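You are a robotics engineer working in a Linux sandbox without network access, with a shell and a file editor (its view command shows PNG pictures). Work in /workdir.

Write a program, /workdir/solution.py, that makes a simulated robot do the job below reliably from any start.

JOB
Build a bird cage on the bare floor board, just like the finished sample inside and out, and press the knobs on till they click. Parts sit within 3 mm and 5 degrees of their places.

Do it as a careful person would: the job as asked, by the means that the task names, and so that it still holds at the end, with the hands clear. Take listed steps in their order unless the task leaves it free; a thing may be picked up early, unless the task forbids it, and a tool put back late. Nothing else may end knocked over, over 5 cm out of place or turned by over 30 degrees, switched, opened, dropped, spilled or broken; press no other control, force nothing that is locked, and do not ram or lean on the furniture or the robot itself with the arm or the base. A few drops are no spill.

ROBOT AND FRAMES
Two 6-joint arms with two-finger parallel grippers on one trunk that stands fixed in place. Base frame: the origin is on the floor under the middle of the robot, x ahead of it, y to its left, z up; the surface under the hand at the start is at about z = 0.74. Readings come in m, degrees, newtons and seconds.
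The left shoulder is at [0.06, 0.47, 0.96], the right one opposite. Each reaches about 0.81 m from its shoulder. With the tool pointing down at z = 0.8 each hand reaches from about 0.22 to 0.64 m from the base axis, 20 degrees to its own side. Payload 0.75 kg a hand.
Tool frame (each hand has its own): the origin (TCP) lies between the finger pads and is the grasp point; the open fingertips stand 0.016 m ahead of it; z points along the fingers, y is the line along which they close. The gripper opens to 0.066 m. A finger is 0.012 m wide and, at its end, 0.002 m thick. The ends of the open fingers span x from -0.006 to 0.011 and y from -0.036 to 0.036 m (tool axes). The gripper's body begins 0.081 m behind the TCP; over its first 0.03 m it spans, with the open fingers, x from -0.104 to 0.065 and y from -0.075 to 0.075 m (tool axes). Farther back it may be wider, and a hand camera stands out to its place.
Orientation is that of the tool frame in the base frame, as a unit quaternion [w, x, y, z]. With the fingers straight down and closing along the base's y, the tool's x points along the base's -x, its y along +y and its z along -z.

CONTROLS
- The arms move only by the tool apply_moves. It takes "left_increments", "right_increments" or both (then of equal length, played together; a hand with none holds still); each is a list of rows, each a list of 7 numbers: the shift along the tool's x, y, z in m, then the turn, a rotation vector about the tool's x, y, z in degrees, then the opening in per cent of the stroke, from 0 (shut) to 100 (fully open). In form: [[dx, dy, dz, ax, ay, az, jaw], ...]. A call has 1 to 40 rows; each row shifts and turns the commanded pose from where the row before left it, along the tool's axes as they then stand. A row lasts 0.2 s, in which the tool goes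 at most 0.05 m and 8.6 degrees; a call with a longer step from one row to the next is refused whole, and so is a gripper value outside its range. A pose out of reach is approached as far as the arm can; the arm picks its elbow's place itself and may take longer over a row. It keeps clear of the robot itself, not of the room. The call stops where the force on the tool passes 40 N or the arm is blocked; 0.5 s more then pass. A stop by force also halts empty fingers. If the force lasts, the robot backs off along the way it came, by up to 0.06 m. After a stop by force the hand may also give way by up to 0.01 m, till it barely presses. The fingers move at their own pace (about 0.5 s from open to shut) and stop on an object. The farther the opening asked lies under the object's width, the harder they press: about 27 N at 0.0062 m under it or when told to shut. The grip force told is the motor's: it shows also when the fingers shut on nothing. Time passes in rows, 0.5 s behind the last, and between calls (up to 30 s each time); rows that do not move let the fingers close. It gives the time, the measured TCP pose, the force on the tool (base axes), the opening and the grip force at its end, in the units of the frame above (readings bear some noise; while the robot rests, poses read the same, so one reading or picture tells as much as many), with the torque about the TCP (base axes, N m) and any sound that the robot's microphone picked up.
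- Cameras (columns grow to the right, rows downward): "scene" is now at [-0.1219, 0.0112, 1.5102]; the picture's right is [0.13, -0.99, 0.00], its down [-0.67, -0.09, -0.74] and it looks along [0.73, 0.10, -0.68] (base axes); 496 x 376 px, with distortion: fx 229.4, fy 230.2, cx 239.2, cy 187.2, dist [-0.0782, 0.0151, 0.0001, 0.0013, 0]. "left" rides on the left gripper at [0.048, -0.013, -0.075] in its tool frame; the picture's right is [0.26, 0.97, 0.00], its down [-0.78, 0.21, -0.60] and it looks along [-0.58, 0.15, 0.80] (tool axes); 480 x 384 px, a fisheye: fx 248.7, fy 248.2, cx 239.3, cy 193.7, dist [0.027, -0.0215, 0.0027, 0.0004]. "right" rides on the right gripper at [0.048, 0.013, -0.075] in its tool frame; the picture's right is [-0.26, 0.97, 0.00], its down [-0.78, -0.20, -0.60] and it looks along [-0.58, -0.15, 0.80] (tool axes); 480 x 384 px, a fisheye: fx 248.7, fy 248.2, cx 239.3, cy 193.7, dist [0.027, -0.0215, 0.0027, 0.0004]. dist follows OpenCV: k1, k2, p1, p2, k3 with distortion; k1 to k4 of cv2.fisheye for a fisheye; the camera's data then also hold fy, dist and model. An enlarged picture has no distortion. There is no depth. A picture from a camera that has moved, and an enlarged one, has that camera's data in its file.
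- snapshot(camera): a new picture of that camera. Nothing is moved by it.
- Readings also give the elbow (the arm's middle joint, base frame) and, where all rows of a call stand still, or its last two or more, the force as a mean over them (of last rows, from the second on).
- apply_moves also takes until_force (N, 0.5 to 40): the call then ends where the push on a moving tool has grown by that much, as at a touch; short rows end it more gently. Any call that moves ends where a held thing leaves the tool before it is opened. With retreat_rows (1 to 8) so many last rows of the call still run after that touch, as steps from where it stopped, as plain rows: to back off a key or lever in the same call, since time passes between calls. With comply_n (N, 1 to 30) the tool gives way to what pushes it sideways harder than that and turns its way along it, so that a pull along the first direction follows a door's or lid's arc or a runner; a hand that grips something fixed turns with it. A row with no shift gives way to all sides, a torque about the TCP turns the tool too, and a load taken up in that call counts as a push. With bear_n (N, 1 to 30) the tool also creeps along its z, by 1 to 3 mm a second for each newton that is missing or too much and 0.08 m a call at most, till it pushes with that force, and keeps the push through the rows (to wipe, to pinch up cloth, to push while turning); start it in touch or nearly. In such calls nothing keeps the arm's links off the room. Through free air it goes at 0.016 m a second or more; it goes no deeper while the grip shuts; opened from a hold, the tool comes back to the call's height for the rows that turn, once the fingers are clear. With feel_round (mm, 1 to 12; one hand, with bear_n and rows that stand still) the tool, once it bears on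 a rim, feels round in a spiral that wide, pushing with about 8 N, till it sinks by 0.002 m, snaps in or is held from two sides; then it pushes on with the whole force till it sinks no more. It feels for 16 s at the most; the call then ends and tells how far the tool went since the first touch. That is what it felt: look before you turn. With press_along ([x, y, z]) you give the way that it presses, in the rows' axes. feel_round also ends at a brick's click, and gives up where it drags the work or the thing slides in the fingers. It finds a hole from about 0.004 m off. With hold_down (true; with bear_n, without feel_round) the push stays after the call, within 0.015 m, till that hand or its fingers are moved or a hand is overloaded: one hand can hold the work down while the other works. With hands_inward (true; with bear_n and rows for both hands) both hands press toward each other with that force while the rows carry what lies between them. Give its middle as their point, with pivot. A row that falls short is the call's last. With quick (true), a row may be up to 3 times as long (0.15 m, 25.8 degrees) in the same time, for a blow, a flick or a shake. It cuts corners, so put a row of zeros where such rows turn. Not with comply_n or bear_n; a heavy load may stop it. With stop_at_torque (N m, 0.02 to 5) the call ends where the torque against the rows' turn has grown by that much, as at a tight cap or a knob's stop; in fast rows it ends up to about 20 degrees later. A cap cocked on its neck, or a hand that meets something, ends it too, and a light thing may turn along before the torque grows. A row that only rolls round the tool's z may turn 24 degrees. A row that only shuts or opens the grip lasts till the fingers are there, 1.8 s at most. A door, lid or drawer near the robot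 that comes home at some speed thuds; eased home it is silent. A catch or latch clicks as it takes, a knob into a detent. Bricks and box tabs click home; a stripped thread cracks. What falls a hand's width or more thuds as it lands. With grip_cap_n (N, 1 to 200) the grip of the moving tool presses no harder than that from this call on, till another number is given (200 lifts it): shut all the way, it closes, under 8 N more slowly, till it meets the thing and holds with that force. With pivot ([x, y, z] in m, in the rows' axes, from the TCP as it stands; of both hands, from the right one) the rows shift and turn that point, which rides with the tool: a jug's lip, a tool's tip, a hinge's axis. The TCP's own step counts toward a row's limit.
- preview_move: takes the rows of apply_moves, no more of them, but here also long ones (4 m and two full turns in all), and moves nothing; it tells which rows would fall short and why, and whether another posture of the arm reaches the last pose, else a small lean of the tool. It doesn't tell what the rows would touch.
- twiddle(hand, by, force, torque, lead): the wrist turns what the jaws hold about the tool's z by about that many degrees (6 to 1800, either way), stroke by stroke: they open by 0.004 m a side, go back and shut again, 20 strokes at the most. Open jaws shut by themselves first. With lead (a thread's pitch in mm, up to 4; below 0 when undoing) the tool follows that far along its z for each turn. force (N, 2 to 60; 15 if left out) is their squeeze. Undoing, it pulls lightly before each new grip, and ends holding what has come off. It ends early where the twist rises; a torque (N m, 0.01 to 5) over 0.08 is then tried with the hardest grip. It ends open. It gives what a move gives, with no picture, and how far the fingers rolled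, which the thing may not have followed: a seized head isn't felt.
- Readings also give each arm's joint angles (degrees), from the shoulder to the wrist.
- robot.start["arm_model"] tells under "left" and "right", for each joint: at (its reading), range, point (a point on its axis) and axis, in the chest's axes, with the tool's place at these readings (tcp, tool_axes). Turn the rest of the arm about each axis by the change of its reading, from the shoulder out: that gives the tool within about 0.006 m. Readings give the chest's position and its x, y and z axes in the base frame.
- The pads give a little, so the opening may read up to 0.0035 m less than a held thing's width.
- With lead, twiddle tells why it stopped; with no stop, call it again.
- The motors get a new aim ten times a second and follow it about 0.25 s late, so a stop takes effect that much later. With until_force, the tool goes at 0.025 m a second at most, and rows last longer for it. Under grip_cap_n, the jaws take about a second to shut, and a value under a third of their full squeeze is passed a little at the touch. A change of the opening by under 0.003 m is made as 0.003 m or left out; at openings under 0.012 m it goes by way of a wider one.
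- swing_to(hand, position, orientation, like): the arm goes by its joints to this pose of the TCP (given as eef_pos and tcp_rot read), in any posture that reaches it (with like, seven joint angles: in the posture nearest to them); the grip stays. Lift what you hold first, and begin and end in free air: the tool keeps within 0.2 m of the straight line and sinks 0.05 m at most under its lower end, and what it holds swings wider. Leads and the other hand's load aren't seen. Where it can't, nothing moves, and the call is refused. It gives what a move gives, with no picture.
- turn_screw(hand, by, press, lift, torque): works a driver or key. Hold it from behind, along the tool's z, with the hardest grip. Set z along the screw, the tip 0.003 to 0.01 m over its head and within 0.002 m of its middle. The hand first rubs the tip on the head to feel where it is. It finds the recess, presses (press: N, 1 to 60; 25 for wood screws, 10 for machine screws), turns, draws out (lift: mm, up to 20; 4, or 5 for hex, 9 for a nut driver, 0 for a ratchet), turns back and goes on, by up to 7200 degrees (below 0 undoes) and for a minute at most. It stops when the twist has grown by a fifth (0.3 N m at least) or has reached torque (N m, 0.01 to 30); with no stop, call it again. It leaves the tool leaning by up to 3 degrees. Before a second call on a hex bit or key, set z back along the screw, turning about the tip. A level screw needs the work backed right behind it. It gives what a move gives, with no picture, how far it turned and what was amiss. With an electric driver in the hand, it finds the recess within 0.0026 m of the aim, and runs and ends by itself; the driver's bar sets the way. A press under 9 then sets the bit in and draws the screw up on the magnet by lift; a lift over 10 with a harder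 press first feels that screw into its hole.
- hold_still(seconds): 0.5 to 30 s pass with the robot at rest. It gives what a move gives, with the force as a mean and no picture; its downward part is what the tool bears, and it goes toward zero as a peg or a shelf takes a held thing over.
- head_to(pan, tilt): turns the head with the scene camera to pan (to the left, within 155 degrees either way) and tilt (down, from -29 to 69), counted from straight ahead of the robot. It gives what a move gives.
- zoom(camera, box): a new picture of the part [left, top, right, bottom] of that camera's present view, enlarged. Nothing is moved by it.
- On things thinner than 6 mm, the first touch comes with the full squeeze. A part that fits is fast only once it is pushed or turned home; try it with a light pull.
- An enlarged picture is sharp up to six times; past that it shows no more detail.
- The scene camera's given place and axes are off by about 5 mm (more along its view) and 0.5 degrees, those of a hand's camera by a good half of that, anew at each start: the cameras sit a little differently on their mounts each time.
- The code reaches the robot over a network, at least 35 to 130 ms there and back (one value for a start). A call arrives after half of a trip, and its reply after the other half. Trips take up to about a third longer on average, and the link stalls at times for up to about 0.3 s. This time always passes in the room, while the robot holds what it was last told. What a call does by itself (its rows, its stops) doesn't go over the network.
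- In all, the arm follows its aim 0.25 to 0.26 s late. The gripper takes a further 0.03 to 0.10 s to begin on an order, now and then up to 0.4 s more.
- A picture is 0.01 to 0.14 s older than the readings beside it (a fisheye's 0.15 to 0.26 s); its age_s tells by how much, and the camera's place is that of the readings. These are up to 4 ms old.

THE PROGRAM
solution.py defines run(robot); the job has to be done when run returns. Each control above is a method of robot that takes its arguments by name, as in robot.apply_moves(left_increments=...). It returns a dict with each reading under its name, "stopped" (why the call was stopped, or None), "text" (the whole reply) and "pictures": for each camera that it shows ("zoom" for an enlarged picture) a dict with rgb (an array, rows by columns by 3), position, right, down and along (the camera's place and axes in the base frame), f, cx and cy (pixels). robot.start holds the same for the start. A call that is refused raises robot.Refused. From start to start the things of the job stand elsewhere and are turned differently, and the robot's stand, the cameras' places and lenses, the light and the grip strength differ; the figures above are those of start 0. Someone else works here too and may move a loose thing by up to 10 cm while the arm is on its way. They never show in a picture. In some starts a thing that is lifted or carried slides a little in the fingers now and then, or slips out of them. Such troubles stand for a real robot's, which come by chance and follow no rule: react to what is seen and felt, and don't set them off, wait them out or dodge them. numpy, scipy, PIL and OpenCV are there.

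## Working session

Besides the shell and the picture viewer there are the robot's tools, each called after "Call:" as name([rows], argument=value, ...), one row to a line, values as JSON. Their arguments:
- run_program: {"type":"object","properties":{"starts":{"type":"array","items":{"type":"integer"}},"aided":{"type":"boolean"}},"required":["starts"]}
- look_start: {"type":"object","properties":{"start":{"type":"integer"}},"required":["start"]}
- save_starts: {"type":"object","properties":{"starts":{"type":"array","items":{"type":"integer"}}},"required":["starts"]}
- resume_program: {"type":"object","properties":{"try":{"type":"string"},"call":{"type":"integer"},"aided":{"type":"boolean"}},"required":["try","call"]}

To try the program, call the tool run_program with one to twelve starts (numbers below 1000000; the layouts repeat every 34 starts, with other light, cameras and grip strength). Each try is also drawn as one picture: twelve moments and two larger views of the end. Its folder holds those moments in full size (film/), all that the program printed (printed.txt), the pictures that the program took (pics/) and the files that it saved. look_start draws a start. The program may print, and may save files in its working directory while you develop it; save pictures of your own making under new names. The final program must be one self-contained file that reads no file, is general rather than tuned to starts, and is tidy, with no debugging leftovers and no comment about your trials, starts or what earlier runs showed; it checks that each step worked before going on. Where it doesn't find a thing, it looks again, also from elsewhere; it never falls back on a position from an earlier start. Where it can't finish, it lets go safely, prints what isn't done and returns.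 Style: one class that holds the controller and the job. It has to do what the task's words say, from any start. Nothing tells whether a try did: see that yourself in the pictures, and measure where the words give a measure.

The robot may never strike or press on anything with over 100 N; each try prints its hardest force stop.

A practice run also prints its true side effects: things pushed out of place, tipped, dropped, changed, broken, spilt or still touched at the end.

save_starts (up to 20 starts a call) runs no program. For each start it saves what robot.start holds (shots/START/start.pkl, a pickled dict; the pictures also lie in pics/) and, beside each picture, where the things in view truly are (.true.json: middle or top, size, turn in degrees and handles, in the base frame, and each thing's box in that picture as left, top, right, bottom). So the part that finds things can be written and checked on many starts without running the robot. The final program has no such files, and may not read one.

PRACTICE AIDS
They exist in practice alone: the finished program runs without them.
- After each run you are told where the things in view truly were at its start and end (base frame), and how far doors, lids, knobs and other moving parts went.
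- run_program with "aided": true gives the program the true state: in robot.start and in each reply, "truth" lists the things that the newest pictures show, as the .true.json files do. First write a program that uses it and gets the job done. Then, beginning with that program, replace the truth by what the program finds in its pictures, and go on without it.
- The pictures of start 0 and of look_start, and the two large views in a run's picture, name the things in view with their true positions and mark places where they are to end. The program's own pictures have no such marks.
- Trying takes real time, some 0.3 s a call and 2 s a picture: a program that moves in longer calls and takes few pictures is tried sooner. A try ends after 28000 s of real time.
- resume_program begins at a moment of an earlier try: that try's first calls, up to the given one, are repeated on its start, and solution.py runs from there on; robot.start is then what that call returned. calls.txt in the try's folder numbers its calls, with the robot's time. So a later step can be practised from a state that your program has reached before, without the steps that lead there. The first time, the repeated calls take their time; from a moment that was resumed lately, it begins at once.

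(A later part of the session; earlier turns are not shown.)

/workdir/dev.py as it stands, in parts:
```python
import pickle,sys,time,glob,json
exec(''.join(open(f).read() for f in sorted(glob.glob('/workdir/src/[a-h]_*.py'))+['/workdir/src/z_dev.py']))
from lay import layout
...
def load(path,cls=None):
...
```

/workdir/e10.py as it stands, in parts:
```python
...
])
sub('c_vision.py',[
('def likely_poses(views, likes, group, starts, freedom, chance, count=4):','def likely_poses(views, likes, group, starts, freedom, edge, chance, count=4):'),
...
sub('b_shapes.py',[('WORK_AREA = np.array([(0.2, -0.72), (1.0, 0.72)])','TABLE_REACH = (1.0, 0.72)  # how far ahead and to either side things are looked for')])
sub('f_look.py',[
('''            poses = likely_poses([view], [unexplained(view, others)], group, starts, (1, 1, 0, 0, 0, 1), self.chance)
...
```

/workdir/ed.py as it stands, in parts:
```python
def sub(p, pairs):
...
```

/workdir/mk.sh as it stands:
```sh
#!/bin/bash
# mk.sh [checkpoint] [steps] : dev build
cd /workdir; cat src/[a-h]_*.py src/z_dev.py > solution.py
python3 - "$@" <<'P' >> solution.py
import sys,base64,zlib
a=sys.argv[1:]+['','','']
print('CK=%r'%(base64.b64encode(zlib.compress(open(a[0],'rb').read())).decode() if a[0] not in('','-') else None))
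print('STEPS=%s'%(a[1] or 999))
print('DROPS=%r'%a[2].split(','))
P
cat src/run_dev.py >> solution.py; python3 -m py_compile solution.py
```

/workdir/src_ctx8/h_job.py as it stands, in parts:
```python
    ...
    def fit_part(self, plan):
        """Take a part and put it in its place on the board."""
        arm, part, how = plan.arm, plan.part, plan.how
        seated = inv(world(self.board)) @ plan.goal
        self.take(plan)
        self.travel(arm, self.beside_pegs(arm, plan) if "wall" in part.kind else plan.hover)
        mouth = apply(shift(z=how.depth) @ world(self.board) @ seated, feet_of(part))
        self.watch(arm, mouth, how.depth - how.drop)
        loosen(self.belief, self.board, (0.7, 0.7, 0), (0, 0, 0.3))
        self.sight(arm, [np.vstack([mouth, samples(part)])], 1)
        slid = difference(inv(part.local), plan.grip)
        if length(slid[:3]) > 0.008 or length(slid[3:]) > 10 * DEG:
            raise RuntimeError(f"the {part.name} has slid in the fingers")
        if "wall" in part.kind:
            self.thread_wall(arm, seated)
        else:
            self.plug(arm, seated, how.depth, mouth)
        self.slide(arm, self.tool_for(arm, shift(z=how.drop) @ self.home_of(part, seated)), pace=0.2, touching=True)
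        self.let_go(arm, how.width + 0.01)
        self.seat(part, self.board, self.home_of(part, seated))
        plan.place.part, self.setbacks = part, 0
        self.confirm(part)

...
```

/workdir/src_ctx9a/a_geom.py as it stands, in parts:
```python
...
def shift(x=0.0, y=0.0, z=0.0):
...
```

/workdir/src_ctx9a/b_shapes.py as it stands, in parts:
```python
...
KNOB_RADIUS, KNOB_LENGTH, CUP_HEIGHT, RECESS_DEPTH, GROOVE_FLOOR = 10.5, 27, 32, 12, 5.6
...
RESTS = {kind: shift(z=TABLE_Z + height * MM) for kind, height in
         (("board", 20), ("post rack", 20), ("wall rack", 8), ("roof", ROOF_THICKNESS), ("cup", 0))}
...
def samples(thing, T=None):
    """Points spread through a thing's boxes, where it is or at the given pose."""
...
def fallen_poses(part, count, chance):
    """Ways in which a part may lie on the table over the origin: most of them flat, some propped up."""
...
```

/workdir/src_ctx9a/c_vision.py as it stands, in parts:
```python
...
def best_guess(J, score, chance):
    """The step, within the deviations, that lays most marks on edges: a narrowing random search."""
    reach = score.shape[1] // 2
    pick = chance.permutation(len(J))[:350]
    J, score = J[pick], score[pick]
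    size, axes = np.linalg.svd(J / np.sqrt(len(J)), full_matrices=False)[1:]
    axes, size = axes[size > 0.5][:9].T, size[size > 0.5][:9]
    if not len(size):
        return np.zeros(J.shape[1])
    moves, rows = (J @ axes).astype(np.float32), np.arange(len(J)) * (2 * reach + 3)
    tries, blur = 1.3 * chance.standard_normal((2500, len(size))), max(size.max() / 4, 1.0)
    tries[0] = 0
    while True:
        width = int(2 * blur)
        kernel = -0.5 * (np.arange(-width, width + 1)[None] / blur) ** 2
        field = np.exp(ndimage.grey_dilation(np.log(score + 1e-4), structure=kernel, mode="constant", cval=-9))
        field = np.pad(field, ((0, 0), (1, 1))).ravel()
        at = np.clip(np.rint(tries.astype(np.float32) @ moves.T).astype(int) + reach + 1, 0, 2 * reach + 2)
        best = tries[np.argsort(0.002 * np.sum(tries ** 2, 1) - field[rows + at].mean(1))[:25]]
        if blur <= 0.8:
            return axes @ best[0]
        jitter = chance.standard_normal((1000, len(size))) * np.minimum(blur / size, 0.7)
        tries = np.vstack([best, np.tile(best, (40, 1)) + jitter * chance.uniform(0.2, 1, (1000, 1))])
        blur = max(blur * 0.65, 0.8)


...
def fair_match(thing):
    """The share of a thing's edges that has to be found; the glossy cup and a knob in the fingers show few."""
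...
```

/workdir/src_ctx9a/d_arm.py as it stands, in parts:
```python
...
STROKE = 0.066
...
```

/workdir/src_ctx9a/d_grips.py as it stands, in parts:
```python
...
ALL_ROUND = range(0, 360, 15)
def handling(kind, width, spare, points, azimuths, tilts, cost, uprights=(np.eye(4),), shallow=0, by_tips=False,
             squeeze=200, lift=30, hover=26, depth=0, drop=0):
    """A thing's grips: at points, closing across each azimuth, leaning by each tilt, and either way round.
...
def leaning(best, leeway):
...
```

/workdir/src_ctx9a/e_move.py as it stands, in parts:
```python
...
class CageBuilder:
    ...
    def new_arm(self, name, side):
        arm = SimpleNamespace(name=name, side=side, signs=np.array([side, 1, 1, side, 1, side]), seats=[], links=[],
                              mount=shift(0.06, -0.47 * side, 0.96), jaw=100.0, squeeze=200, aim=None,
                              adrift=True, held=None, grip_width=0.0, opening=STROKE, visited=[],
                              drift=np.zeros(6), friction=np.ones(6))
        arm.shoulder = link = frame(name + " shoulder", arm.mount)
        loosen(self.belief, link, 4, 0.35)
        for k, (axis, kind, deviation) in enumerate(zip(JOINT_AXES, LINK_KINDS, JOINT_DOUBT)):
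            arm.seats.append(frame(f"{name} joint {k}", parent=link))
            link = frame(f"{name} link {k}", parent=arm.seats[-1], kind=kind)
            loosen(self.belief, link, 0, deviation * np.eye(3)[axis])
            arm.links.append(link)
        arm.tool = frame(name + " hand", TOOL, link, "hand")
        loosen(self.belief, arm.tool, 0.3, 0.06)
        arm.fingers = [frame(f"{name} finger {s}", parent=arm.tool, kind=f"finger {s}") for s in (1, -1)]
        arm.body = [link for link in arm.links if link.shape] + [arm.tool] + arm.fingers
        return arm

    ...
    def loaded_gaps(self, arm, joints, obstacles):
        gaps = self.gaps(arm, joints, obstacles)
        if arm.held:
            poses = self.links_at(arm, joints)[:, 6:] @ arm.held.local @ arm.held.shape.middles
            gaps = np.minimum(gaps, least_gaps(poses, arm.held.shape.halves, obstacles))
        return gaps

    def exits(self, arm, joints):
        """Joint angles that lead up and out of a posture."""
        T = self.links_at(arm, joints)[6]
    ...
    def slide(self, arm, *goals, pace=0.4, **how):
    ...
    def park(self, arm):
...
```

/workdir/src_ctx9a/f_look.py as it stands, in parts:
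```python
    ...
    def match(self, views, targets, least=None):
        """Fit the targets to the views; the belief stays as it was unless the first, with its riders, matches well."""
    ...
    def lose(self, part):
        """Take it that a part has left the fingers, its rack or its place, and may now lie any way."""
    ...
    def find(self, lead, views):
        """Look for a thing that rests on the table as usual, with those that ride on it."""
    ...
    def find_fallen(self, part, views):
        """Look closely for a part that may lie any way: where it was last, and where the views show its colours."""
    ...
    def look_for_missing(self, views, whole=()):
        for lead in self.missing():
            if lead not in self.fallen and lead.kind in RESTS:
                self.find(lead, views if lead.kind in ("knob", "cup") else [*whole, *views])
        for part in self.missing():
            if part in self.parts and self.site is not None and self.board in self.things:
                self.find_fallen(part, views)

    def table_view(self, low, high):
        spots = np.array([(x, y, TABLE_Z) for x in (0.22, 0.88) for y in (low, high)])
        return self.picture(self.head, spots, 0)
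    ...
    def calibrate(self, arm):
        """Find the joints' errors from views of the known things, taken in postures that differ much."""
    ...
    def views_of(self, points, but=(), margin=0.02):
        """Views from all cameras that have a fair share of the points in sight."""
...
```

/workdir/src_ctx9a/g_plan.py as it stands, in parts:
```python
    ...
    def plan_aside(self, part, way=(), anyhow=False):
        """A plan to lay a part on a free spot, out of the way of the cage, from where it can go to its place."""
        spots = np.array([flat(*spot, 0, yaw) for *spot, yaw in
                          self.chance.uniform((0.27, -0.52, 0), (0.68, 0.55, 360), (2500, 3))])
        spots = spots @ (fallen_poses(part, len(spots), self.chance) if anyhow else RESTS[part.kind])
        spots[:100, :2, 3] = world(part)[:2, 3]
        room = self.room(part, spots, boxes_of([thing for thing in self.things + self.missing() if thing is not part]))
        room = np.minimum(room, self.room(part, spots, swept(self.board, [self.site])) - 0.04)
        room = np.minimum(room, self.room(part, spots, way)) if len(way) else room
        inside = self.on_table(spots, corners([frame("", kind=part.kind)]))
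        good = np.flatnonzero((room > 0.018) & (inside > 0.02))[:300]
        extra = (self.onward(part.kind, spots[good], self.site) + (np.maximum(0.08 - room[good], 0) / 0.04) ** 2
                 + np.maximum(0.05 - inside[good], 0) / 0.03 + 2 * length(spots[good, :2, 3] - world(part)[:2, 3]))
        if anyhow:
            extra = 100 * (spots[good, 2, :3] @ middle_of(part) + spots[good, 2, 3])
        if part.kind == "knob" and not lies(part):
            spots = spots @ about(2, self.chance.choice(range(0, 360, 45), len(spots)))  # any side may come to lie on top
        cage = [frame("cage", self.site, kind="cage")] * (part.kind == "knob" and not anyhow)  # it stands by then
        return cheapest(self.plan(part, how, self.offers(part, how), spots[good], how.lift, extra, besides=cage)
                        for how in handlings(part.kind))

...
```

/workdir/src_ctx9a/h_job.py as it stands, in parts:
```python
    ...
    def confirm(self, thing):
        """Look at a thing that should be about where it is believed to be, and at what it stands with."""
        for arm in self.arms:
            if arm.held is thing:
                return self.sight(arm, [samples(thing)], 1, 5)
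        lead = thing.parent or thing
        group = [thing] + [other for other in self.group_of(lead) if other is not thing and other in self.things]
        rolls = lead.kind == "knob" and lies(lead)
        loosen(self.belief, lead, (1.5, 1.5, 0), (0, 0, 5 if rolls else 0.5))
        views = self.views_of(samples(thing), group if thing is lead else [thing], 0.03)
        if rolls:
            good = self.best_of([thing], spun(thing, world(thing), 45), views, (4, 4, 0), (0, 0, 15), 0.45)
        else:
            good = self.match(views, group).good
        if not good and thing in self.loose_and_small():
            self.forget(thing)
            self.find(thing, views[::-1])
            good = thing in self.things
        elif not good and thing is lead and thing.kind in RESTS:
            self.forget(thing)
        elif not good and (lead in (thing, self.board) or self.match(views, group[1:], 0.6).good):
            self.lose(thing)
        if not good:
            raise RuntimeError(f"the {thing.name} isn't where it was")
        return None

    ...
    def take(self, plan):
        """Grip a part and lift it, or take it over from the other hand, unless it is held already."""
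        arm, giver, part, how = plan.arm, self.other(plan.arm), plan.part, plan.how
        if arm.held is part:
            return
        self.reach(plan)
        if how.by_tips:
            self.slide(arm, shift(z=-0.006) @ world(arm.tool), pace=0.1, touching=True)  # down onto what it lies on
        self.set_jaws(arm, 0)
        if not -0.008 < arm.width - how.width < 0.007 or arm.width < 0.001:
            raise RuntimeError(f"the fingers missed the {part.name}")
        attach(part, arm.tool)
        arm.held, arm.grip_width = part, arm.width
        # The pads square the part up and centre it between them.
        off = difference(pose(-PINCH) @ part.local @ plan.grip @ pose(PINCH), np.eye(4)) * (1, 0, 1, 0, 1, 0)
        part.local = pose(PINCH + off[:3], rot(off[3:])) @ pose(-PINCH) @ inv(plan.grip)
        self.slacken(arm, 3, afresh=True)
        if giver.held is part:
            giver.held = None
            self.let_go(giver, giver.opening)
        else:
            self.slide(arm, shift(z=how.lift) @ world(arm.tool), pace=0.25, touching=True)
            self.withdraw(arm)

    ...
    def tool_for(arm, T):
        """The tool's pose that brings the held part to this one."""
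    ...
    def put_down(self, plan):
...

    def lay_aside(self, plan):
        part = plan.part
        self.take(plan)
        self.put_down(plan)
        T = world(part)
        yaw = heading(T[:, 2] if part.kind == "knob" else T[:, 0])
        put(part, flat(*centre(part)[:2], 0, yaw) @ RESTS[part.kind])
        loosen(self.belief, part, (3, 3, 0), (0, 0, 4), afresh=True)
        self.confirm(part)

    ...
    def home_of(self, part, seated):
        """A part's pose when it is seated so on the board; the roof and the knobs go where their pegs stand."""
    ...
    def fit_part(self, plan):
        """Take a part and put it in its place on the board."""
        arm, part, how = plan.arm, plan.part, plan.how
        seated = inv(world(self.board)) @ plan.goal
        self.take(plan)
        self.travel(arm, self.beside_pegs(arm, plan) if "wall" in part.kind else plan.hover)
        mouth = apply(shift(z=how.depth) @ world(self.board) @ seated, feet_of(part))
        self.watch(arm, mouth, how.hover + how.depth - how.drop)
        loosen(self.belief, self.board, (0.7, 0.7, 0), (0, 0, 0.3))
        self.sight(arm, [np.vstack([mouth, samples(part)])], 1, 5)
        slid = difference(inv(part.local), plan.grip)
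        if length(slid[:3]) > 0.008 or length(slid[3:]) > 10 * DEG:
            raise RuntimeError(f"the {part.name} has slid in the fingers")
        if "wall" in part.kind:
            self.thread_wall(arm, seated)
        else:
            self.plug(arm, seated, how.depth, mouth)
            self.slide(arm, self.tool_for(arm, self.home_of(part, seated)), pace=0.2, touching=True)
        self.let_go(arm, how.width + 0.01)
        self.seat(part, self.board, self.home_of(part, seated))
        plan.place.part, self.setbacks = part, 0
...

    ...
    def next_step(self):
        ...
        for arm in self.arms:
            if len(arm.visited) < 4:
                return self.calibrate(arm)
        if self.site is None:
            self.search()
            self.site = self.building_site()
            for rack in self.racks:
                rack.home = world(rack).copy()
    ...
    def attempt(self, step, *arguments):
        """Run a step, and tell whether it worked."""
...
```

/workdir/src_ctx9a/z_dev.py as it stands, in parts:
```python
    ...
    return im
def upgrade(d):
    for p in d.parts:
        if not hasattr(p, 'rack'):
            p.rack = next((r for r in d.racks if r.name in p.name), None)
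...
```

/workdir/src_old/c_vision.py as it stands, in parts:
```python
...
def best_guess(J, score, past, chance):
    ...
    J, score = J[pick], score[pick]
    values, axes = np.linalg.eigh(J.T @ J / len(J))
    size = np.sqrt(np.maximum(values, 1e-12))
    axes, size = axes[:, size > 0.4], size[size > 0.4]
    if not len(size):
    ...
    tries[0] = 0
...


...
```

```bash
cd /workdir && grep -n -B14 -A12 "cup isn't" runs/036_start173/printed.txt | cut -c1-230 | head -70; echo ------; grep -n -B8 -A8 "cup isn't" runs/036_start154/printed.txt | cut -c1-230 | head -40
```

```text
86-   jaws @127 0 -> 37.2
87-  [47@134] match scene+left+right ok cup:0.43/673 board:0.89/724 all 0.67 strain 3.1 moved [-0.99 -1.65 -0.77] [-1.78  0.3   0.07] 0.2s
88-  [48@134] match scene+left+right ok cup:0.46/668 all 0.46 strain 1.8 moved [-0.91 -1.3  -0.72] [-0.73  0.15  0.08] 0.1s
89-  [49@134] match scene+left+right ok cup:0.47/661 board:0.90/717 all 0.69 strain 2.6 moved [ 0.13  0.25 -0.48] [ 0.17 -0.09 -0.02] 0.2s
90-  [50@134] match scene+left+right ok cup:0.36/664 all 0.36 strain 2.5 moved [-0.41 -1.4   5.59] [-0.82 -0.3   0.18] 0.1s
91-  [51@134] match scene+left+right ok cup:0.40/658 board:0.88/719 all 0.65 strain 3.8 moved [-0.05  0.22 -0.12] [ 0.22 -0.07  0.09] 0.2s
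92-  [52@134] match scene+left+right BAD cup:0.07/640 all 0.07 strain 1.0 moved [0. 0. 0.] [0. 0. 0.] 0.1s
93-  [53@134] match scene+left+right BAD cup:0.07/640 board:0.87/660 all 0.48 strain 3.3 moved [0. 0. 0.] [0. 0. 0.] 0.2s
94-  [54@134] match scene+left+right BAD cup:0.15/635 all 0.15 strain 1.0 moved [0. 0. 0.] [0. 0. 0.] 0.1s
95-  [55@134] match scene+left+right BAD cup:0.14/636 board:0.84/634 all 0.49 strain 3.2 moved [0. 0. 0.] [0. 0. 0.] 0.2s
96-  [56@138] match scene+left+right ok cup:0.49/793 board:0.89/632 all 0.66 strain 1.4 moved [0.07 0.17 0.02] [ 0.09 -0.02 -0.01] 0.2s
97-  [57@142] match scene+left+right ok cup:0.51/648 board:0.87/552 all 0.68 strain 1.8 moved [-0.38  0.12  0.1 ] [ 0.04  0.05 -0.04] 0.2s
98-   plug off -6.8 [-0.19  0.02  5.17] [ 0.19  0.05 -0.2 ] tool [-0.01 -0.18  0.16]
99-  [58@148] match scene+left+right BAD cup:0.22/630 board:0.93/691 all 0.59 strain 1.7 moved [0. 0. 0.] [0. 0. 0.] 0.2s
100:the cup isn't where it was
101-   audit board 0.82 819
102-   audit post rack 0.92 2332
103-   audit wall rack 0.86 1447
104-   audit roof 0.94 575
105-  [g@154] cup scene 0.88@[454 133 756] 0.88@[447 131 765] 0.87@[426 126 779] 0.3s
106-  [g@154] cup scene 0.40@[ 818 -545  767] 0.39@[ 851 -550  758] 0.39@[ 830 -559  759] 0.2s
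107-  [g@154] cup scene 0.87@[451 134 755] 0.85@[438 132 767] 0.84@[429 129 776] 0.2s
108-  [g@157] cup left+scene 0.90@[434 129 778] 0.85@[450 126 763] 0.83@[431 131 785] 0.6s
109-  [g@157] cup scene+left 0.87@[438 129 767] 0.84@[429 128 779] 0.82@[447 125 761] 0.5s
110-  [59@159] best_of scene+left cup n=49 worth 124.76 at [433.63 128.81 761.68] 59 4.6s
111-== @159 [59] fallen cup [432.95 128.32 764.  ] up [ 0. -0.  1.]
112-== @159 t=304 fit post 2/postR left cost 0.7 tilt 45 to [488.13 196.99 760.  ]
------
79-  [46@112] match left+right BAD cup:0.13/467 all 0.12 strain 0.9 moved [0. 0. 0.] [0. 0. 0.] 0.1s
80-  [47@112] match left+right BAD cup:0.11/463 board:0.82/427 all 0.45 strain 2.4 moved [0. 0. 0.] [0. 0. 0.] 0.1s
81-  [48@112] match left+right BAD cup:0.08/494 all 0.08 strain 0.7 moved [0. 0. 0.] [0. 0. 0.] 0.1s
82-  [49@112] match left+right BAD cup:0.05/496 board:0.77/436 all 0.38 strain 2.4 moved [0. 0. 0.] [0. 0. 0.] 0.1s
83-  [50@115] match left+right ok cup:0.53/672 board:0.56/249 all 0.54 strain 2.4 moved [-0.21 -0.2   0.24] [-0.1   0.    0.12] 0.1s
84-  [51@119] match left+right ok cup:0.70/517 board:0.70/319 all 0.70 strain 1.9 moved [-0.38 -0.07  0.14] [0.02 0.14 0.12] 0.1s
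85-   plug off -7.3 [ 0.7  -0.65  4.61] [-0.15 -0.03  0.17] tool [-0.88 -0.1  -0.39]
86-  [52@124] match left+right BAD cup:0.21/514 board:0.78/349 all 0.44 strain 1.1 moved [0. 0. 0.] [0. 0. 0.] 0.1s
87:the cup isn't where it was
88-   audit board 0.86 808
89-   audit post rack 0.83 1641
90-   audit wall rack 0.84 1688
91-   audit roof 0.77 712
92-  [g@130] cup scene 0.88@[431  52 759] 0.86@[418  52 764] 0.86@[409  49 777] 0.2s
93-  [g@130] cup scene 0.36@[ 888 -603  759] 0.36@[ 842 -585  779] 0.36@[ 861 -592  775] 0.2s
94-  [g@130] cup scene 0.81@[426  51 768] 0.80@[409  52 779] 0.80@[434  52 756] 0.2s
95-  [g@133] cup left+scene 0.84@[417  48 779] 0.81@[420  44 760] 0.75@[404  49 788] 0.4s
```

View /workdir/runs/036_start173/v058.jpg

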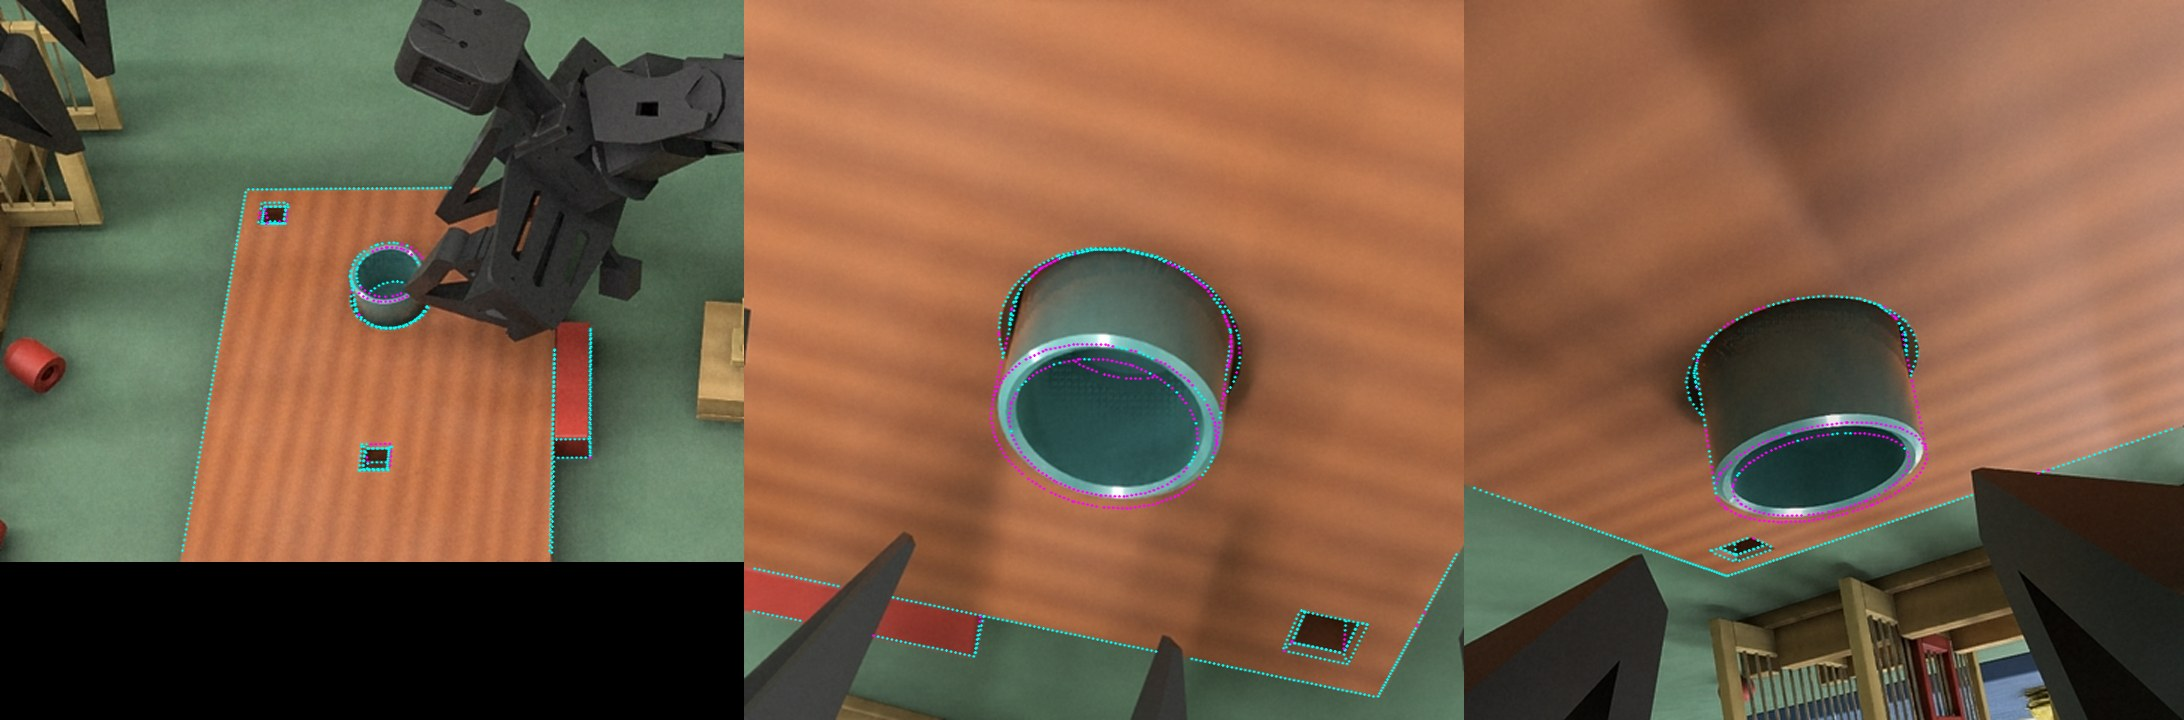

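```bash
cd /workdir && sed -n 255,325p src/e_move.py; grep -n "PLAY\|RECESS_DEPTH\|^DESIGN\|^RESTS" -A1 src/b_shapes.py | cut -c1-220; grep -n "def fallen_poses" -A26 src/b_shapes.py;  grep -n "def lies" -A14 src/b_shapes.py; grep -n "def spun" -A8 src/*.py | cut -c1-200
```

```text
        except self.robot.Refused as refusal:
            raise RuntimeError(f"the {arm.name} arm can't swing: {refusal}") from refusal
        arm.aim, arm.adrift = T, False

    def travel(self, arm, goal):
        """Go through free air to the joint angles."""
        for _ in range(3):
            if arm.adrift and self.loaded_gaps(arm, arm.joints[None], self.obstacles(arm))[0] > 0.02:
                self.swing(arm, arm.joints)
            way = self.route(arm, goal)
            if way is None and not self.parked(self.other(arm)) and not self.other(arm).held:
                self.park(self.other(arm))
                way = self.route(arm, goal)
            if way is None:
                way = self.route(arm, goal, 0.008)
            if way is None:
                raise RuntimeError(f"the {arm.name} arm finds no free way")
            legs = [self.paced(arm, np.linspace(a, b, 12), 0.8 if arm.held else 1.2) for a, b in zip(way, way[1:])]
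            self.drive(arm, np.vstack(legs))
            arm.tool.local = TOOL.copy()
            loosen(self.belief, arm.tool, 0.3, 0.06, afresh=True)
            if np.abs(arm.joints - goal).max() < 3 and not arm.adrift:
                return
            arm.adrift = True
        raise RuntimeError(f"the {arm.name} arm doesn't get to its goal")

    def line(self, arm, *goals):
        """Joint angles that take the tool along straight lines through the poses; None if it can't go so."""
        tools = [world(arm.tool)]
        for goal in goals:
            start, twist = tools[-1], difference(goal, tools[-1])
            count = 1 + int(length(twist[:3]) / 0.008 + length(twist[3:]) / DEG / 3)
            tools += [between(start, goal, part) for part in np.arange(1, count + 1) / count]
        knots = self.joints_for(arm, np.array(tools) @ inv(arm.tool.local) @ TOOL)[:, int(arm.joints[4] < 0)]
        knots[0] = arm.joints
        inside = np.all((knots > JOINT_LIMITS[0] + 1) & (knots < JOINT_LIMITS[1] - 1))
        return knots if inside and np.abs(np.diff(knots, axis=0)).max() < 20 else None

    def slide(self, arm, *goals, pace=0.4, **how):
        knots = self.line(arm, *goals)
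        if knots is None:
            raise RuntimeError(f"the {arm.name} arm can't move straight there")
        return self.drive(arm, self.paced(arm, knots, pace), **how)

    def set_jaws(self, arm, width, squeeze=None):
        """Open or shut the fingers to a width, pressing no harder than the squeeze."""
        arm.jaw = float(np.clip(100 * width / STROKE, 0, 100))
        options = {} if squeeze in (None, arm.squeeze) else {"grip_cap_n": squeeze}
        arm.squeeze = squeeze or arm.squeeze
        return self.send(arm, [[0.0] * 6 + [arm.jaw]] * 3, **options)

    @staticmethod
    def parking(arm):
        return np.array([-8.0 * arm.side, -25, 100, 0, 95, 0])

    def parked(self, arm):
        return np.abs(arm.joints - self.parking(arm)).max() < 4

    def park(self, arm):
        if not self.parked(arm):
            self.travel(arm, self.parking(arm))

    def park_both(self):
        for arm in self.arms:
            self.park(arm)

8:KNOB_RADIUS, KNOB_LENGTH, CUP_HEIGHT, RECESS_DEPTH, GROOVE_FLOOR = 10.5, 27, 32, 12, 5.6
9-
--
73:              turned([(19.6, -1.59), (19.6, -RECESS_DEPTH)], BROWN, RECESS, tone=0.5, cut=True)]
74-    strips = ((-10, -3.6), (3.6, 10))
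--
113:DESIGN = ([("perch", (*PERCH_SOCKET, 0), 0, 180), ("cup", (*RECESS, -RECESS_DEPTH), 0, 30)]
114-          + [("post", (*at, 0), 0, 90) for at in SOCKETS]
--
122:RESTS = {kind: shift(z=TABLE_Z + height * MM) for kind, height in
123-         (("board", 20), ("post rack", 20), ("wall rack", 8), ("roof", ROOF_THICKNESS), ("cup", 0))}
124:RESTS["knob"] = shift(-KNOB_LENGTH / 2 * MM, 0, TABLE_Z + KNOB_RADIUS * MM) @ about(1, 90)
125-# How far each part may sit from its nominal pose in its holder, along and about its own axes (mm, degrees).
126:PLAY = {"post": ((0.3, 0.3, 0.1), (0.3, 0.3, 2)), "perch": ((0.3, 0.3, 0.1), (0.3, 0.3, 2)),
127-        "wall": ((0.6, 0.6, 0.1), (0.4, 0.1, 0.5)), "cup": ((0.8, 0.8, 0.1), 0), "knob": (0.6, 0.5),
243:def fallen_poses(part, count, chance):
244-    """Ways in which a part may lie on the table over the origin: most of them flat, some propped up."""
245-    points, turns = samples(part, np.eye(4)), Rotation.create_group("O").as_matrix()
246-    flatness = np.ptp(points @ turns[:, 2].T, axis=0) ** -1.5
247-    tilts = Rotation.from_rotvec(chance.standard_normal((count, 3)) * chance.choice((0, 0.1, 0.5), (count, 1)))
248-    poses = np.tile(np.eye(4), (count, 1, 1))
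249-    poses[:, :3, :3] = tilts.as_matrix() @ turns[chance.choice(len(turns), count, p=flatness / flatness.sum())]
250-    poses = poses @ pose(-middle_of(part))
251-    poses[:, 2, 3] = TABLE_Z - (poses[:, 2, :3] @ points.T).min(1)
252-    return about(2, chance.uniform(0, 360, count)) @ poses
253-
254-
255-def remember(belief):
256-    return [(thing, thing.local.copy()) for thing in belief.frames], belief.cov.copy()
257-
258-
259-def recall(belief, memory):
260-    for thing, local in memory[0]:
261-        thing.local = local.copy()
262-    belief.cov = np.pad(memory[1], (0, len(belief.cov) - len(memory[1])))
263-
264-
223:def lies(thing):
224-    """Whether a thing lies on its side."""
225-    return abs(world(thing)[2, 2]) < 0.7
226-
227-
228-def spun(thing, T, step):
229-    """A thing's pose, turned about the upright through its middle in steps of so many degrees."""
230-    middle = apply(T, middle_of(thing))
231-    return pose(middle) @ about(2, np.arange(0, 360, step)) @ pose(-middle) @ T
232-
233-
234-def ill_seated(part):
235-    """Ways in which a part may sit in or on its seat: too high, askew, and a wall also to one side or leaning over."""
236-    poses = [shift(z=z) @ about(0, angle) for z in (0, 0.007, 0.014) for angle in (0, -7, 7)]
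237-    if "wall" in part.kind:
src/b_shapes.py:228:def spun(thing, T, step):
src/b_shapes.py-229-    """A thing's pose, turned about the upright through its middle in steps of so many degrees."""
src/b_shapes.py-230-    middle = apply(T, middle_of(thing))
src/b_shapes.py-231-    return pose(middle) @ about(2, np.arange(0, 360, step)) @ pose(-middle) @ T
src/b_shapes.py-232-
src/b_shapes.py-233-
src/b_shapes.py-234-def ill_seated(part):
src/b_shapes.py-235-    """Ways in which a part may sit in or on its seat: too high, askew, and a wall also to one side or leaning over."""
src/b_shapes.py-236-    poses = [shift(z=z) @ about(0, angle) for z in (0, 0.007, 0.014) for angle in (0, -7, 7)]
```

```bash
cd /workdir && ls runs/036_start173 | grep -v "^v[0-9]\|^ck" | head -20; grep -h "fallen cup\|best_of.*cup n=49" runs/036*/printed.txt | cut -c1-150; python3 - <<'P'
import json,glob
f=sorted(glob.glob('shots/*/pics/*scene*.true.json')+glob.glob('shots/*/*.true.json'))
print(len(f),f[:2])
d=json.load(open(f[0]))
for t in (d if isinstance(d,list) else d.get('things',d)):
    s=json.dumps(t)
    if 'cup' in s: print(s[:400])
P
grep -n "RECESS_DEPTH" src/*.py | cut -c1-200; grep -n "hooked" src/*.py | cut -c1-160
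```

```text
calls.txt
drives.pkl
end.pkl
fail115.pkl
fail148.pkl
film
film.png
pics
printed.txt
solution.py
  [53@135] best_of scene+left cup n=49 worth 140.05 at [414.02  49.35 761.98] -134 3.7s
== @135 [53] fallen cup [414.07  48.86 764.  ] up [-0. -0.  1.]
  [59@159] best_of scene+left cup n=49 worth 124.76 at [433.63 128.81 761.68] 59 4.6s
== @159 [59] fallen cup [432.95 128.32 764.  ] up [ 0. -0.  1.]
34 ['shots/0/pics/000_scene.true.json', 'shots/1/pics/000_scene.true.json']
{"name": "seed cup", "centre": [0.439, -0.093, 0.756], "size": [0.038, 0.038, 0.032], "yaw": -95.0, "tilt": 0, "foot_top_z": [0.74, 0.772], "box": [277, 227, 287, 240]}
src/b_shapes.py:8:KNOB_RADIUS, KNOB_LENGTH, CUP_HEIGHT, RECESS_DEPTH, GROOVE_FLOOR = 10.5, 27, 32, 12, 5.6
src/b_shapes.py:73:              turned([(19.6, -1.59), (19.6, -RECESS_DEPTH)], BROWN, RECESS, tone=0.5, cut=True)]
src/b_shapes.py:113:DESIGN = ([("perch", (*PERCH_SOCKET, 0), 0, 180), ("cup", (*RECESS, -RECESS_DEPTH), 0, 30)]
src/d_grips.py:78:    "cup": handling("cup", 38, 22, [(0, 0, 26)], ALL_ROUND, range(0, 61, 15), leaning(0, 60), squeeze=10, depth=RECESS_DEPTH),
src/d_grips.py:100:    "hooked board": handling("board", 30, -24, [(*RECESS, -3)], ALL_ROUND, range(0, 46, 15), leaning(0, 35), shallow=6),
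src/g_plan.py:291:        """A pose to which the board can be hooked, without turning, to be pinched more easily; None if there is none."""
src/h_job.py:160:        hooked = plan.how.opening < plan.how.width
src/h_job.py:161:        self.set_jaws(arm, plan.how.width + 0.008 if hooked else 0)
src/h_job.py:163:        tools = shift(z=-0.009 * hooked) @ plan.path @ grip  # a hook has to bear down, or it rides out of the recess
src/h_job.py:165:        self.slide(arm, shift(z=-0.009 * hooked) @ world(arm.tool), *tools, pace=0.4, touching=True)
src/h_job.py:202:            self.drag(self.board, HANDLING["hooked board"], nearer)
```

```bash
cd /workdir && grep -n "^PINCH\|^FINGERTIP\|^BACK_OFF" src/*.py | cut -c1-200; python3 - <<'P'
from ed import sub
sub('b_shapes.py',[("= 10.5, 27, 32, 12, 5.6","= 10.5, 27, 32, 14, 5.6")])
sub('d_grips.py',[('''"cup": handling("cup", 38, 22, [(0, 0, 26)], ALL_ROUND, range(0, 61, 15), leaning(0, 60), squeeze=10, depth=RECESS_DEPTH),''',
'''"cup": handling("cup", 38, 22, [(0, 0, 26)], ALL_ROUND, range(0, 61, 15), leaning(0, 60), squeeze=10, depth=RECESS_DEPTH,
                    drop=2),''')])
sub('c_vision.py',[('''    size, axes = np.linalg.svd(J / np.sqrt(len(J)), full_matrices=False)[1:]
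    axes, size = axes[size > 0.5][:9].T, size[size > 0.5][:9]
''','''    values, axes = np.linalg.eigh(J.T @ J / len(J))
    axes, size = axes[:, values > 0.25][:, -9:], np.sqrt(values[values > 0.25][-9:])
''')])
sub('h_job.py',[('''            self.find(thing, views[::-1])
            good = thing in self.things
''','''            self.find(thing, views[::-1])
            found = thing in self.things
            good = found and self.match(self.views_of(samples(thing), [thing], 0.03), [thing], fair_match(thing) + 0.15).good
            if not good and (found or self.setbacks):
                self.lose(thing)
'''),
('''        arm.held, arm.grip_width = part, arm.width
''','''        arm.held, arm.grip_width, arm.failures = part, arm.width, 0
'''),
('''            self.slide(arm, self.tool_for(arm, self.home_of(part, seated)), pace=0.2, touching=True)
''','''            self.slide(arm, self.tool_for(arm, shift(z=how.drop) @ self.home_of(part, seated)), pace=0.2, touching=True)
'''),
('''    def lay_aside(self, plan):
''','''    def shed(self, arm):
        """Lay down what a hand holds, any way up, so that it can be looked for and taken anew."""
        plan = self.plan_aside(arm.held, anyhow=True)
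        if not np.isfinite(plan.cost):
            raise RuntimeError(f"there is no spot to lay the {arm.held.name} down")
        self.put_down(plan)
        self.lose(plan.part)

    def lay_aside(self, plan):
'''),
('''        if arm.held:
            plan = self.plan_aside(arm.held, anyhow=True)
            if not np.isfinite(plan.cost):
                raise RuntimeError(f"there is no spot to lay the {arm.held.name} down")
            self.put_down(plan)
        self.park(arm)
''','''        if arm.held:
            self.shed(arm)
        self.park(arm)
'''),
('''            if len(arm.visited) < 4:
                return self.calibrate(arm)
''','''            if len(arm.visited) < 4:
                return self.calibrate(arm)
            if arm.held and arm.failures >= (2 if arm.held.kind in ("knob", "cup") else 4):
                arm.failures -= 1
                return self.shed(arm)
'''),
('''        for arm in self.arms:
            self.attempt(self.withdraw, arm)
            if not arm.held:
''','''        for arm in self.arms:
            arm.failures += 1
            self.attempt(self.withdraw, arm)
            if not arm.held:
'''),
])
sub('e_move.py',[("adrift=True, held=None, grip_width=0.0, opening=STROKE, visited=[],","adrift=True, held=None, grip_width=0.0, failures=0, opening=STROKE, visited=[],")])
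sub('g_plan.py',[('''        spots = spots @ (fallen_poses(part, len(spots), self.chance) if anyhow else RESTS[part.kind])
''','''        spots = spots @ (fallen_poses(part, len(spots), self.chance) if anyhow else RESTS[part.kind])
        spots[:, 2, 3] += anyhow * self.chance.choice((0, 0.008, 0.016), len(spots))  # the fingers may reach beyond it
''')])
sub('f_look.py',[('''            if part in self.parts and self.site is not None and self.board in self.things:
                self.find_fallen(part, views)
''','''            if part in self.parts and self.site is not None and self.board in self.things:
                self.find_fallen(part, views)
                if part in self.fallen and part.kind in RESTS:
                    self.find(part, views)
''')])
sub('z_dev.py',[('''def upgrade(d):
''','''def upgrade(d):
    for a in d.arms: a.failures = getattr(a, 'failures', 0)
''')])
P
cat src/run_dev.py; ./sh2.sh 036_start170 | tail -60 | cut -c1-170; ls runs/036_start170 | grep "^ck" | tail -16 | tr '\n' ' '
```

```text
src/d_grips.py:3:PINCH = np.array([0.0028, 0, 0.0055])  # the middle of the pads in the tool's frame
src/d_grips.py:4:FINGERTIP = np.array([(-0.0012, 0, 0.0161), (0.0076, 0, 0.0161)])  # the corners of a fingertip
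src/d_grips.py:5:BACK_OFF = 0.045
def run(robot):
    if DROPS[0].isdigit():
        r = np.random.default_rng(int(np.sum(robot.start['pictures']['scene']['rgb'])))
        DROPS[:] = r.choice([k + m for k in ('post', 'post', 'perch', 'wall', 'wall', 'cup', 'knob', 'roof') for m in ('', '^')], int(DROPS[0]), replace=False).tolist(); print('DROPS', DROPS)
    if CK:
        d = Dev.__new__(Dev); d.__dict__.update(pickle.loads(zlib.decompress(base64.b64decode(CK)))); d.robot = robot
        for t in d.kit + d.places + d.scenery(): t.shape = SHAPES.get(t.kind)
        [d.__dict__.setdefault(k, v) for k, v in dict(stale=False, fallen=[], pulls=0, setbacks=0).items()]
        for a in d.arms: a.__dict__.setdefault('drift', np.zeros(6)); a.__dict__.setdefault('friction', np.ones(6))
        upgrade(d); d.read(robot.start)
    else: d = Dev(robot)
    d.steps = STEPS
    try: d.build()
    except KeyboardInterrupt: pass
    except Exception:
        import traceback; traceback.print_exc(file=sys.stdout)
    print('END', sum(p.part is not None for p in d.places), 'clicked', d.clicks, 'fails', d.fails, 'cpu', round(time.process_time()))
    pickle.dump(LOG, open('drives.pkl', 'wb'))
    d.dump('end.pkl'); print(' \n' * 900)
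   audit board 0.9 660
   audit post rack 0.83 1971
   audit wall rack 0.9 1317
   audit roof 0.94 444
   audit board 0.9 658
   audit post rack 0.83 1973
   audit wall rack 0.91 1317
   audit roof 0.94 449
== @42 t=79 pull board left cost 0.0 tilt 0 width 55 to [400.  75.] 90
   audit board 0.9 591
   audit post rack 0.83 1980
   audit wall rack 0.89 500
   audit roof 0.94 452
== @61 t=127 aside knob 2 right cost 3.7 tilt 0 to [ 310.44 -440.82  750.5 ]
   audit board 0.91 709
   audit post rack 0.82 1967
   audit wall rack 0.91 1322
   audit roof 0.93 450
== @80 t=176 aside knob 3 left cost 2.8 tilt 0 to [363.04 537.62 750.5 ]
the knob 3 has moved
   audit board 0.91 709
   audit post rack 0.82 1968
ck717.pkl ck733.pkl ck751.pkl ck781.pkl ck798.pkl ck818.pkl ck827.pkl ck836.pkl ck846.pkl ck865.pkl ck878.pkl ck881.pkl ck884.pkl ck887.pkl ck890.pkl ck893.pkl 
```

```bash
cd /workdir && grep -v audit runs/036_start170/printed.txt | sed -n '/^== @781/,$p' | grep -v "^ *$" | cut -c1-170 | head -70; ./mk.sh runs/036_start170/ck781.pkl 30
```

```text
(no output)
```

```bash
cd /workdir && grep -n "^==\|^the\|^no \|^there" runs/036_start170/printed.txt | tail -32 | cut -c1-150
```

```text
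219:== @273 t=497 fit post 5/postR right cost 0.1 tilt 15 to [330.6  -35.12 760.  ]
253:== @318 t=565 fit short wall 2/wallR left cost 0.1 tilt 0 to [400.14 180.9  760.  ]
290:== @400 t=648 fit door wall 3/wallR left cost 0.5 tilt 30 to [467.57  72.63 760.  ]
328:== @470 t=731 fit long wall 4/wallR left cost 0.6 tilt 30 to [331.61  73.31 760.  ]
365:== @547 t=818 fit short wall 1/wallR left cost 1.2 tilt 50 to [399.22 -35.21 760.  ]
413:== @620 t=918 fit roof right cost 1.0 tilt 30 to [399.62  72.83 918.  ]
432:== @650 t=966 fit knob 4 left cost 2.5 tilt 20 to [331.22 -34.74 918.  ]
453:== @677 press knob 4
460:== @691 t=1040 fit knob 2 right cost 2.5 tilt 40 to [332.37 181.27 918.  ]
479:== @720 press knob 2
486:== @736 t=1117 aside knob 1 right cost 3.0 tilt 0 to [ 319.15 -471.34  750.5 ]
493:== @754 t=1147 fit knob 1 right cost 2.5 tilt 20 to [467.47 -35.53 918.  ]
512:== @784 press knob 1
519:== @801 t=1218 aside knob 3 left cost 3.2 tilt 14 to [335.08 390.7  750.5 ]
532:== @823 t=1263 fit knob 3 left cost 3.1 tilt 10 to [468.24 180.14 918.  ]
535:the knob 3 isn't where it was
543:== @832 t=1282 fit knob 3 left cost 3.4 tilt 20 to [468.25 180.21 918.  ]
546:the knob 3 isn't where it was
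554:== @841 t=1302 fit knob 3 left cost 4.0 tilt 40 to [468.23 180.27 918.  ]
558:the knob 3 isn't where it was
566:== @851 t=1320 fit knob 3 left cost 3.5 tilt 0 to [468.3  180.25 918.  ]
591:the knob 3 isn't seen in the fingers
595:== @871 t=1377 fit knob 3 left cost 2.4 tilt 9 to [468.3  180.25 918.  ]
615:the knob 3 has slid in the fingers
619:the knob 3 can't be brought to its place
623:the knob 3 can't be brought to its place
627:the knob 3 can't be brought to its place
631:the knob 3 can't be brought to its place
635:the knob 3 can't be brought to its place
639:the knob 3 can't be brought to its place
640:there is no spot to lay the knob 3 down
641:there is no spot to lay the knob 3 down
```

```bash
cd /workdir && sed -n 519,536p runs/036_start170/printed.txt | cut -c1-190; ./mk.sh runs/036_start170/ck798.pkl 30
```

```text
== @801 t=1218 aside knob 3 left cost 3.2 tilt 14 to [335.08 390.7  750.5 ]
  [341@806] best_of scene+left knob 3 n=8 worth 0.00 at [310.54 254.72 750.5 ] 145 0.5s
  [342@806] best_of left knob 3 n=32 worth 0.00 at [310.54 254.72 750.5 ] 145 1.4s
  [343@806] best_of scene knob 3 n=32 worth 6.63 at [313.63 255.94 750.5 ] -95 0.8s
  [344@807] match scene ok knob 3:0.63/38 all 0.54 strain 0.2 moved [-0.6   0.14  0.  ] [ 0.   -0.    0.31] 0.0s
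   jaws @809 0 -> 19.3
  [345@817] best_of scene+left knob 3 n=8 worth 0.00 at [342.61 400.28 750.5 ] 55 0.5s
  [346@817] best_of left knob 3 n=32 worth 0.00 at [342.61 400.28 750.5 ] 55 1.4s
  [347@817] best_of scene knob 3 n=32 worth 9.60 at [345.74 408.04 750.5 ] -134 0.8s
  [348@818] match scene ok knob 3:0.87/27 all 0.70 strain 0.0 moved [0.04 0.14 0.  ] [0.   0.   0.04] 0.0s
   audit board 0.78 2957
   audit post rack 0.92 399
   audit wall rack 0.83 455
== @823 t=1263 fit knob 3 left cost 3.1 tilt 10 to [468.24 180.14 918.  ]
  [349@826] best_of left knob 3 n=8 worth 0.00 at [345.78 408.17 750.5 ] -134 0.4s
  [350@826] best_of left knob 3 n=32 worth 0.00 at [345.78 408.17 750.5 ] -134 1.5s
the knob 3 isn't where it was
   audit board 0.78 2956
```

Call:
resume_program(try="036_start170", call=798)

```text
start 170: the program ran to its end; ended at 1414 s after 126 calls; force stops 0; side effects: none; picture: runs/037_start170/film.png
truly, at the start (base frame, m): cage floor board middle [0.523, 0.126, 0.75], turned 91.0 degrees; cage post middle [0.352, -0.177, 0.84], turned -89.0 degrees; cage post middle [0.353, -0.227, 0.84], turned -89.0 degrees; cage post middle [0.354, -0.277, 0.84], turned -89.0 degrees; cage post middle [0.355, -0.327, 0.84], turned -89.0 degrees; short cage wall middle [0.458, 0.393, 0.822], turned -68.0 degrees; short cage wall middle [0.523, 0.42, 0.822], turned -68.0 degrees; cage door wall middle [0.587, 0.446, 0.822], turned -68.0 degrees; long cage wall middle [0.652, 0.472, 0.822], turned -68.0 degrees; bird perch middle [0.351, -0.127, 0.788], turned -89.0 degrees; seed cup middle [0.439, -0.093, 0.756], turned -95.0 degrees; cage roof middle [0.523, -0.326, 0.76], turned 77.0 degrees; corner knob middle [0.281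, 0.193, 0.75], turned -108.0 degrees; corner knob middle [0.262, -0.024, 0.75], turned -94.0 degrees; corner knob middle [0.373, 0.426, 0.75], turned 6.0 degrees; corner knob middle [0.289, -0.181, 0.75], turned -85.0 degrees
truly, at the end (base frame, m): cage floor board middle [0.408, 0.073, 0.75], turned 89.0 degrees; cage post middle [0.468, 0.181, 0.84], turned -1.0 degrees; cage post middle [0.466, -0.035, 0.84], turned 89.0 degrees; cage post middle [0.332, 0.182, 0.84], turned 88.0 degrees; cage post middle [0.329, -0.034, 0.84], turned -1.0 degrees; short cage wall middle [0.397, -0.035, 0.834], turned 179.0 degrees; short cage wall middle [0.4, 0.181, 0.834], turned 0.0 degrees; cage door wall middle [0.467, 0.073, 0.834], turned -91.0 degrees; long cage wall middle [0.331, 0.073, 0.834], turned -91.0 degrees; bird perch middle [0.398, 0.028, 0.788], turned -90.0 degrees; seed cup middle [0.4, 0.126, 0.762], turned 11.0 degrees; cage roof middle [0.398, 0.074, 0.931], turned 89.0 degrees; corner knob middle [0.536, -0.464, 0.753], turned -42.0 degrees; corner knob middle [0.332, 0.182, 0.932], turned -149.0 degrees; corner knob middle [0.329, -0.034, 0.932], turned -162.0 degrees; corner knob middle [0.466, -0.035, 0.932], turned -102.0 degrees
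 0.78 2955
   audit post rack 0.91 399
   audit wall rack 0.85 457
  [g@918] knob 3 scene  0.1s
  [g@918] knob 3 scene 0.99@[ 516 -449  773] 0.99@[ 537 -463  750] 0.98@[ 529 -457  761] 0.2s
  [g@918] knob 3 scene  0.1s
  [g@921] knob 3 right+scene 0.99@[ 537 -463  753] 0.96@[ 542 -464  750] 0.86@[ 528 -463  774] 0.5s
  [g@921] knob 3 scene+right 1.00@[ 537 -462  754] 0.98@[ 535 -463  758] 0.78@[ 551 -473  744] 0.5s
  [363@923] best_of scene+right knob 3 n=40 worth 58.58 at [ 537.67 -463.5   753.26] -3 2.2s
== @923 [363] fallen knob 3 [ 537.67 -463.5   753.26] up [-0.01 -0.01  1.  ]
the knob 3 can't be brought to its place
Not done: a knob isn't in its place
END 14 clicked 3 fails 12 cpu 66
```

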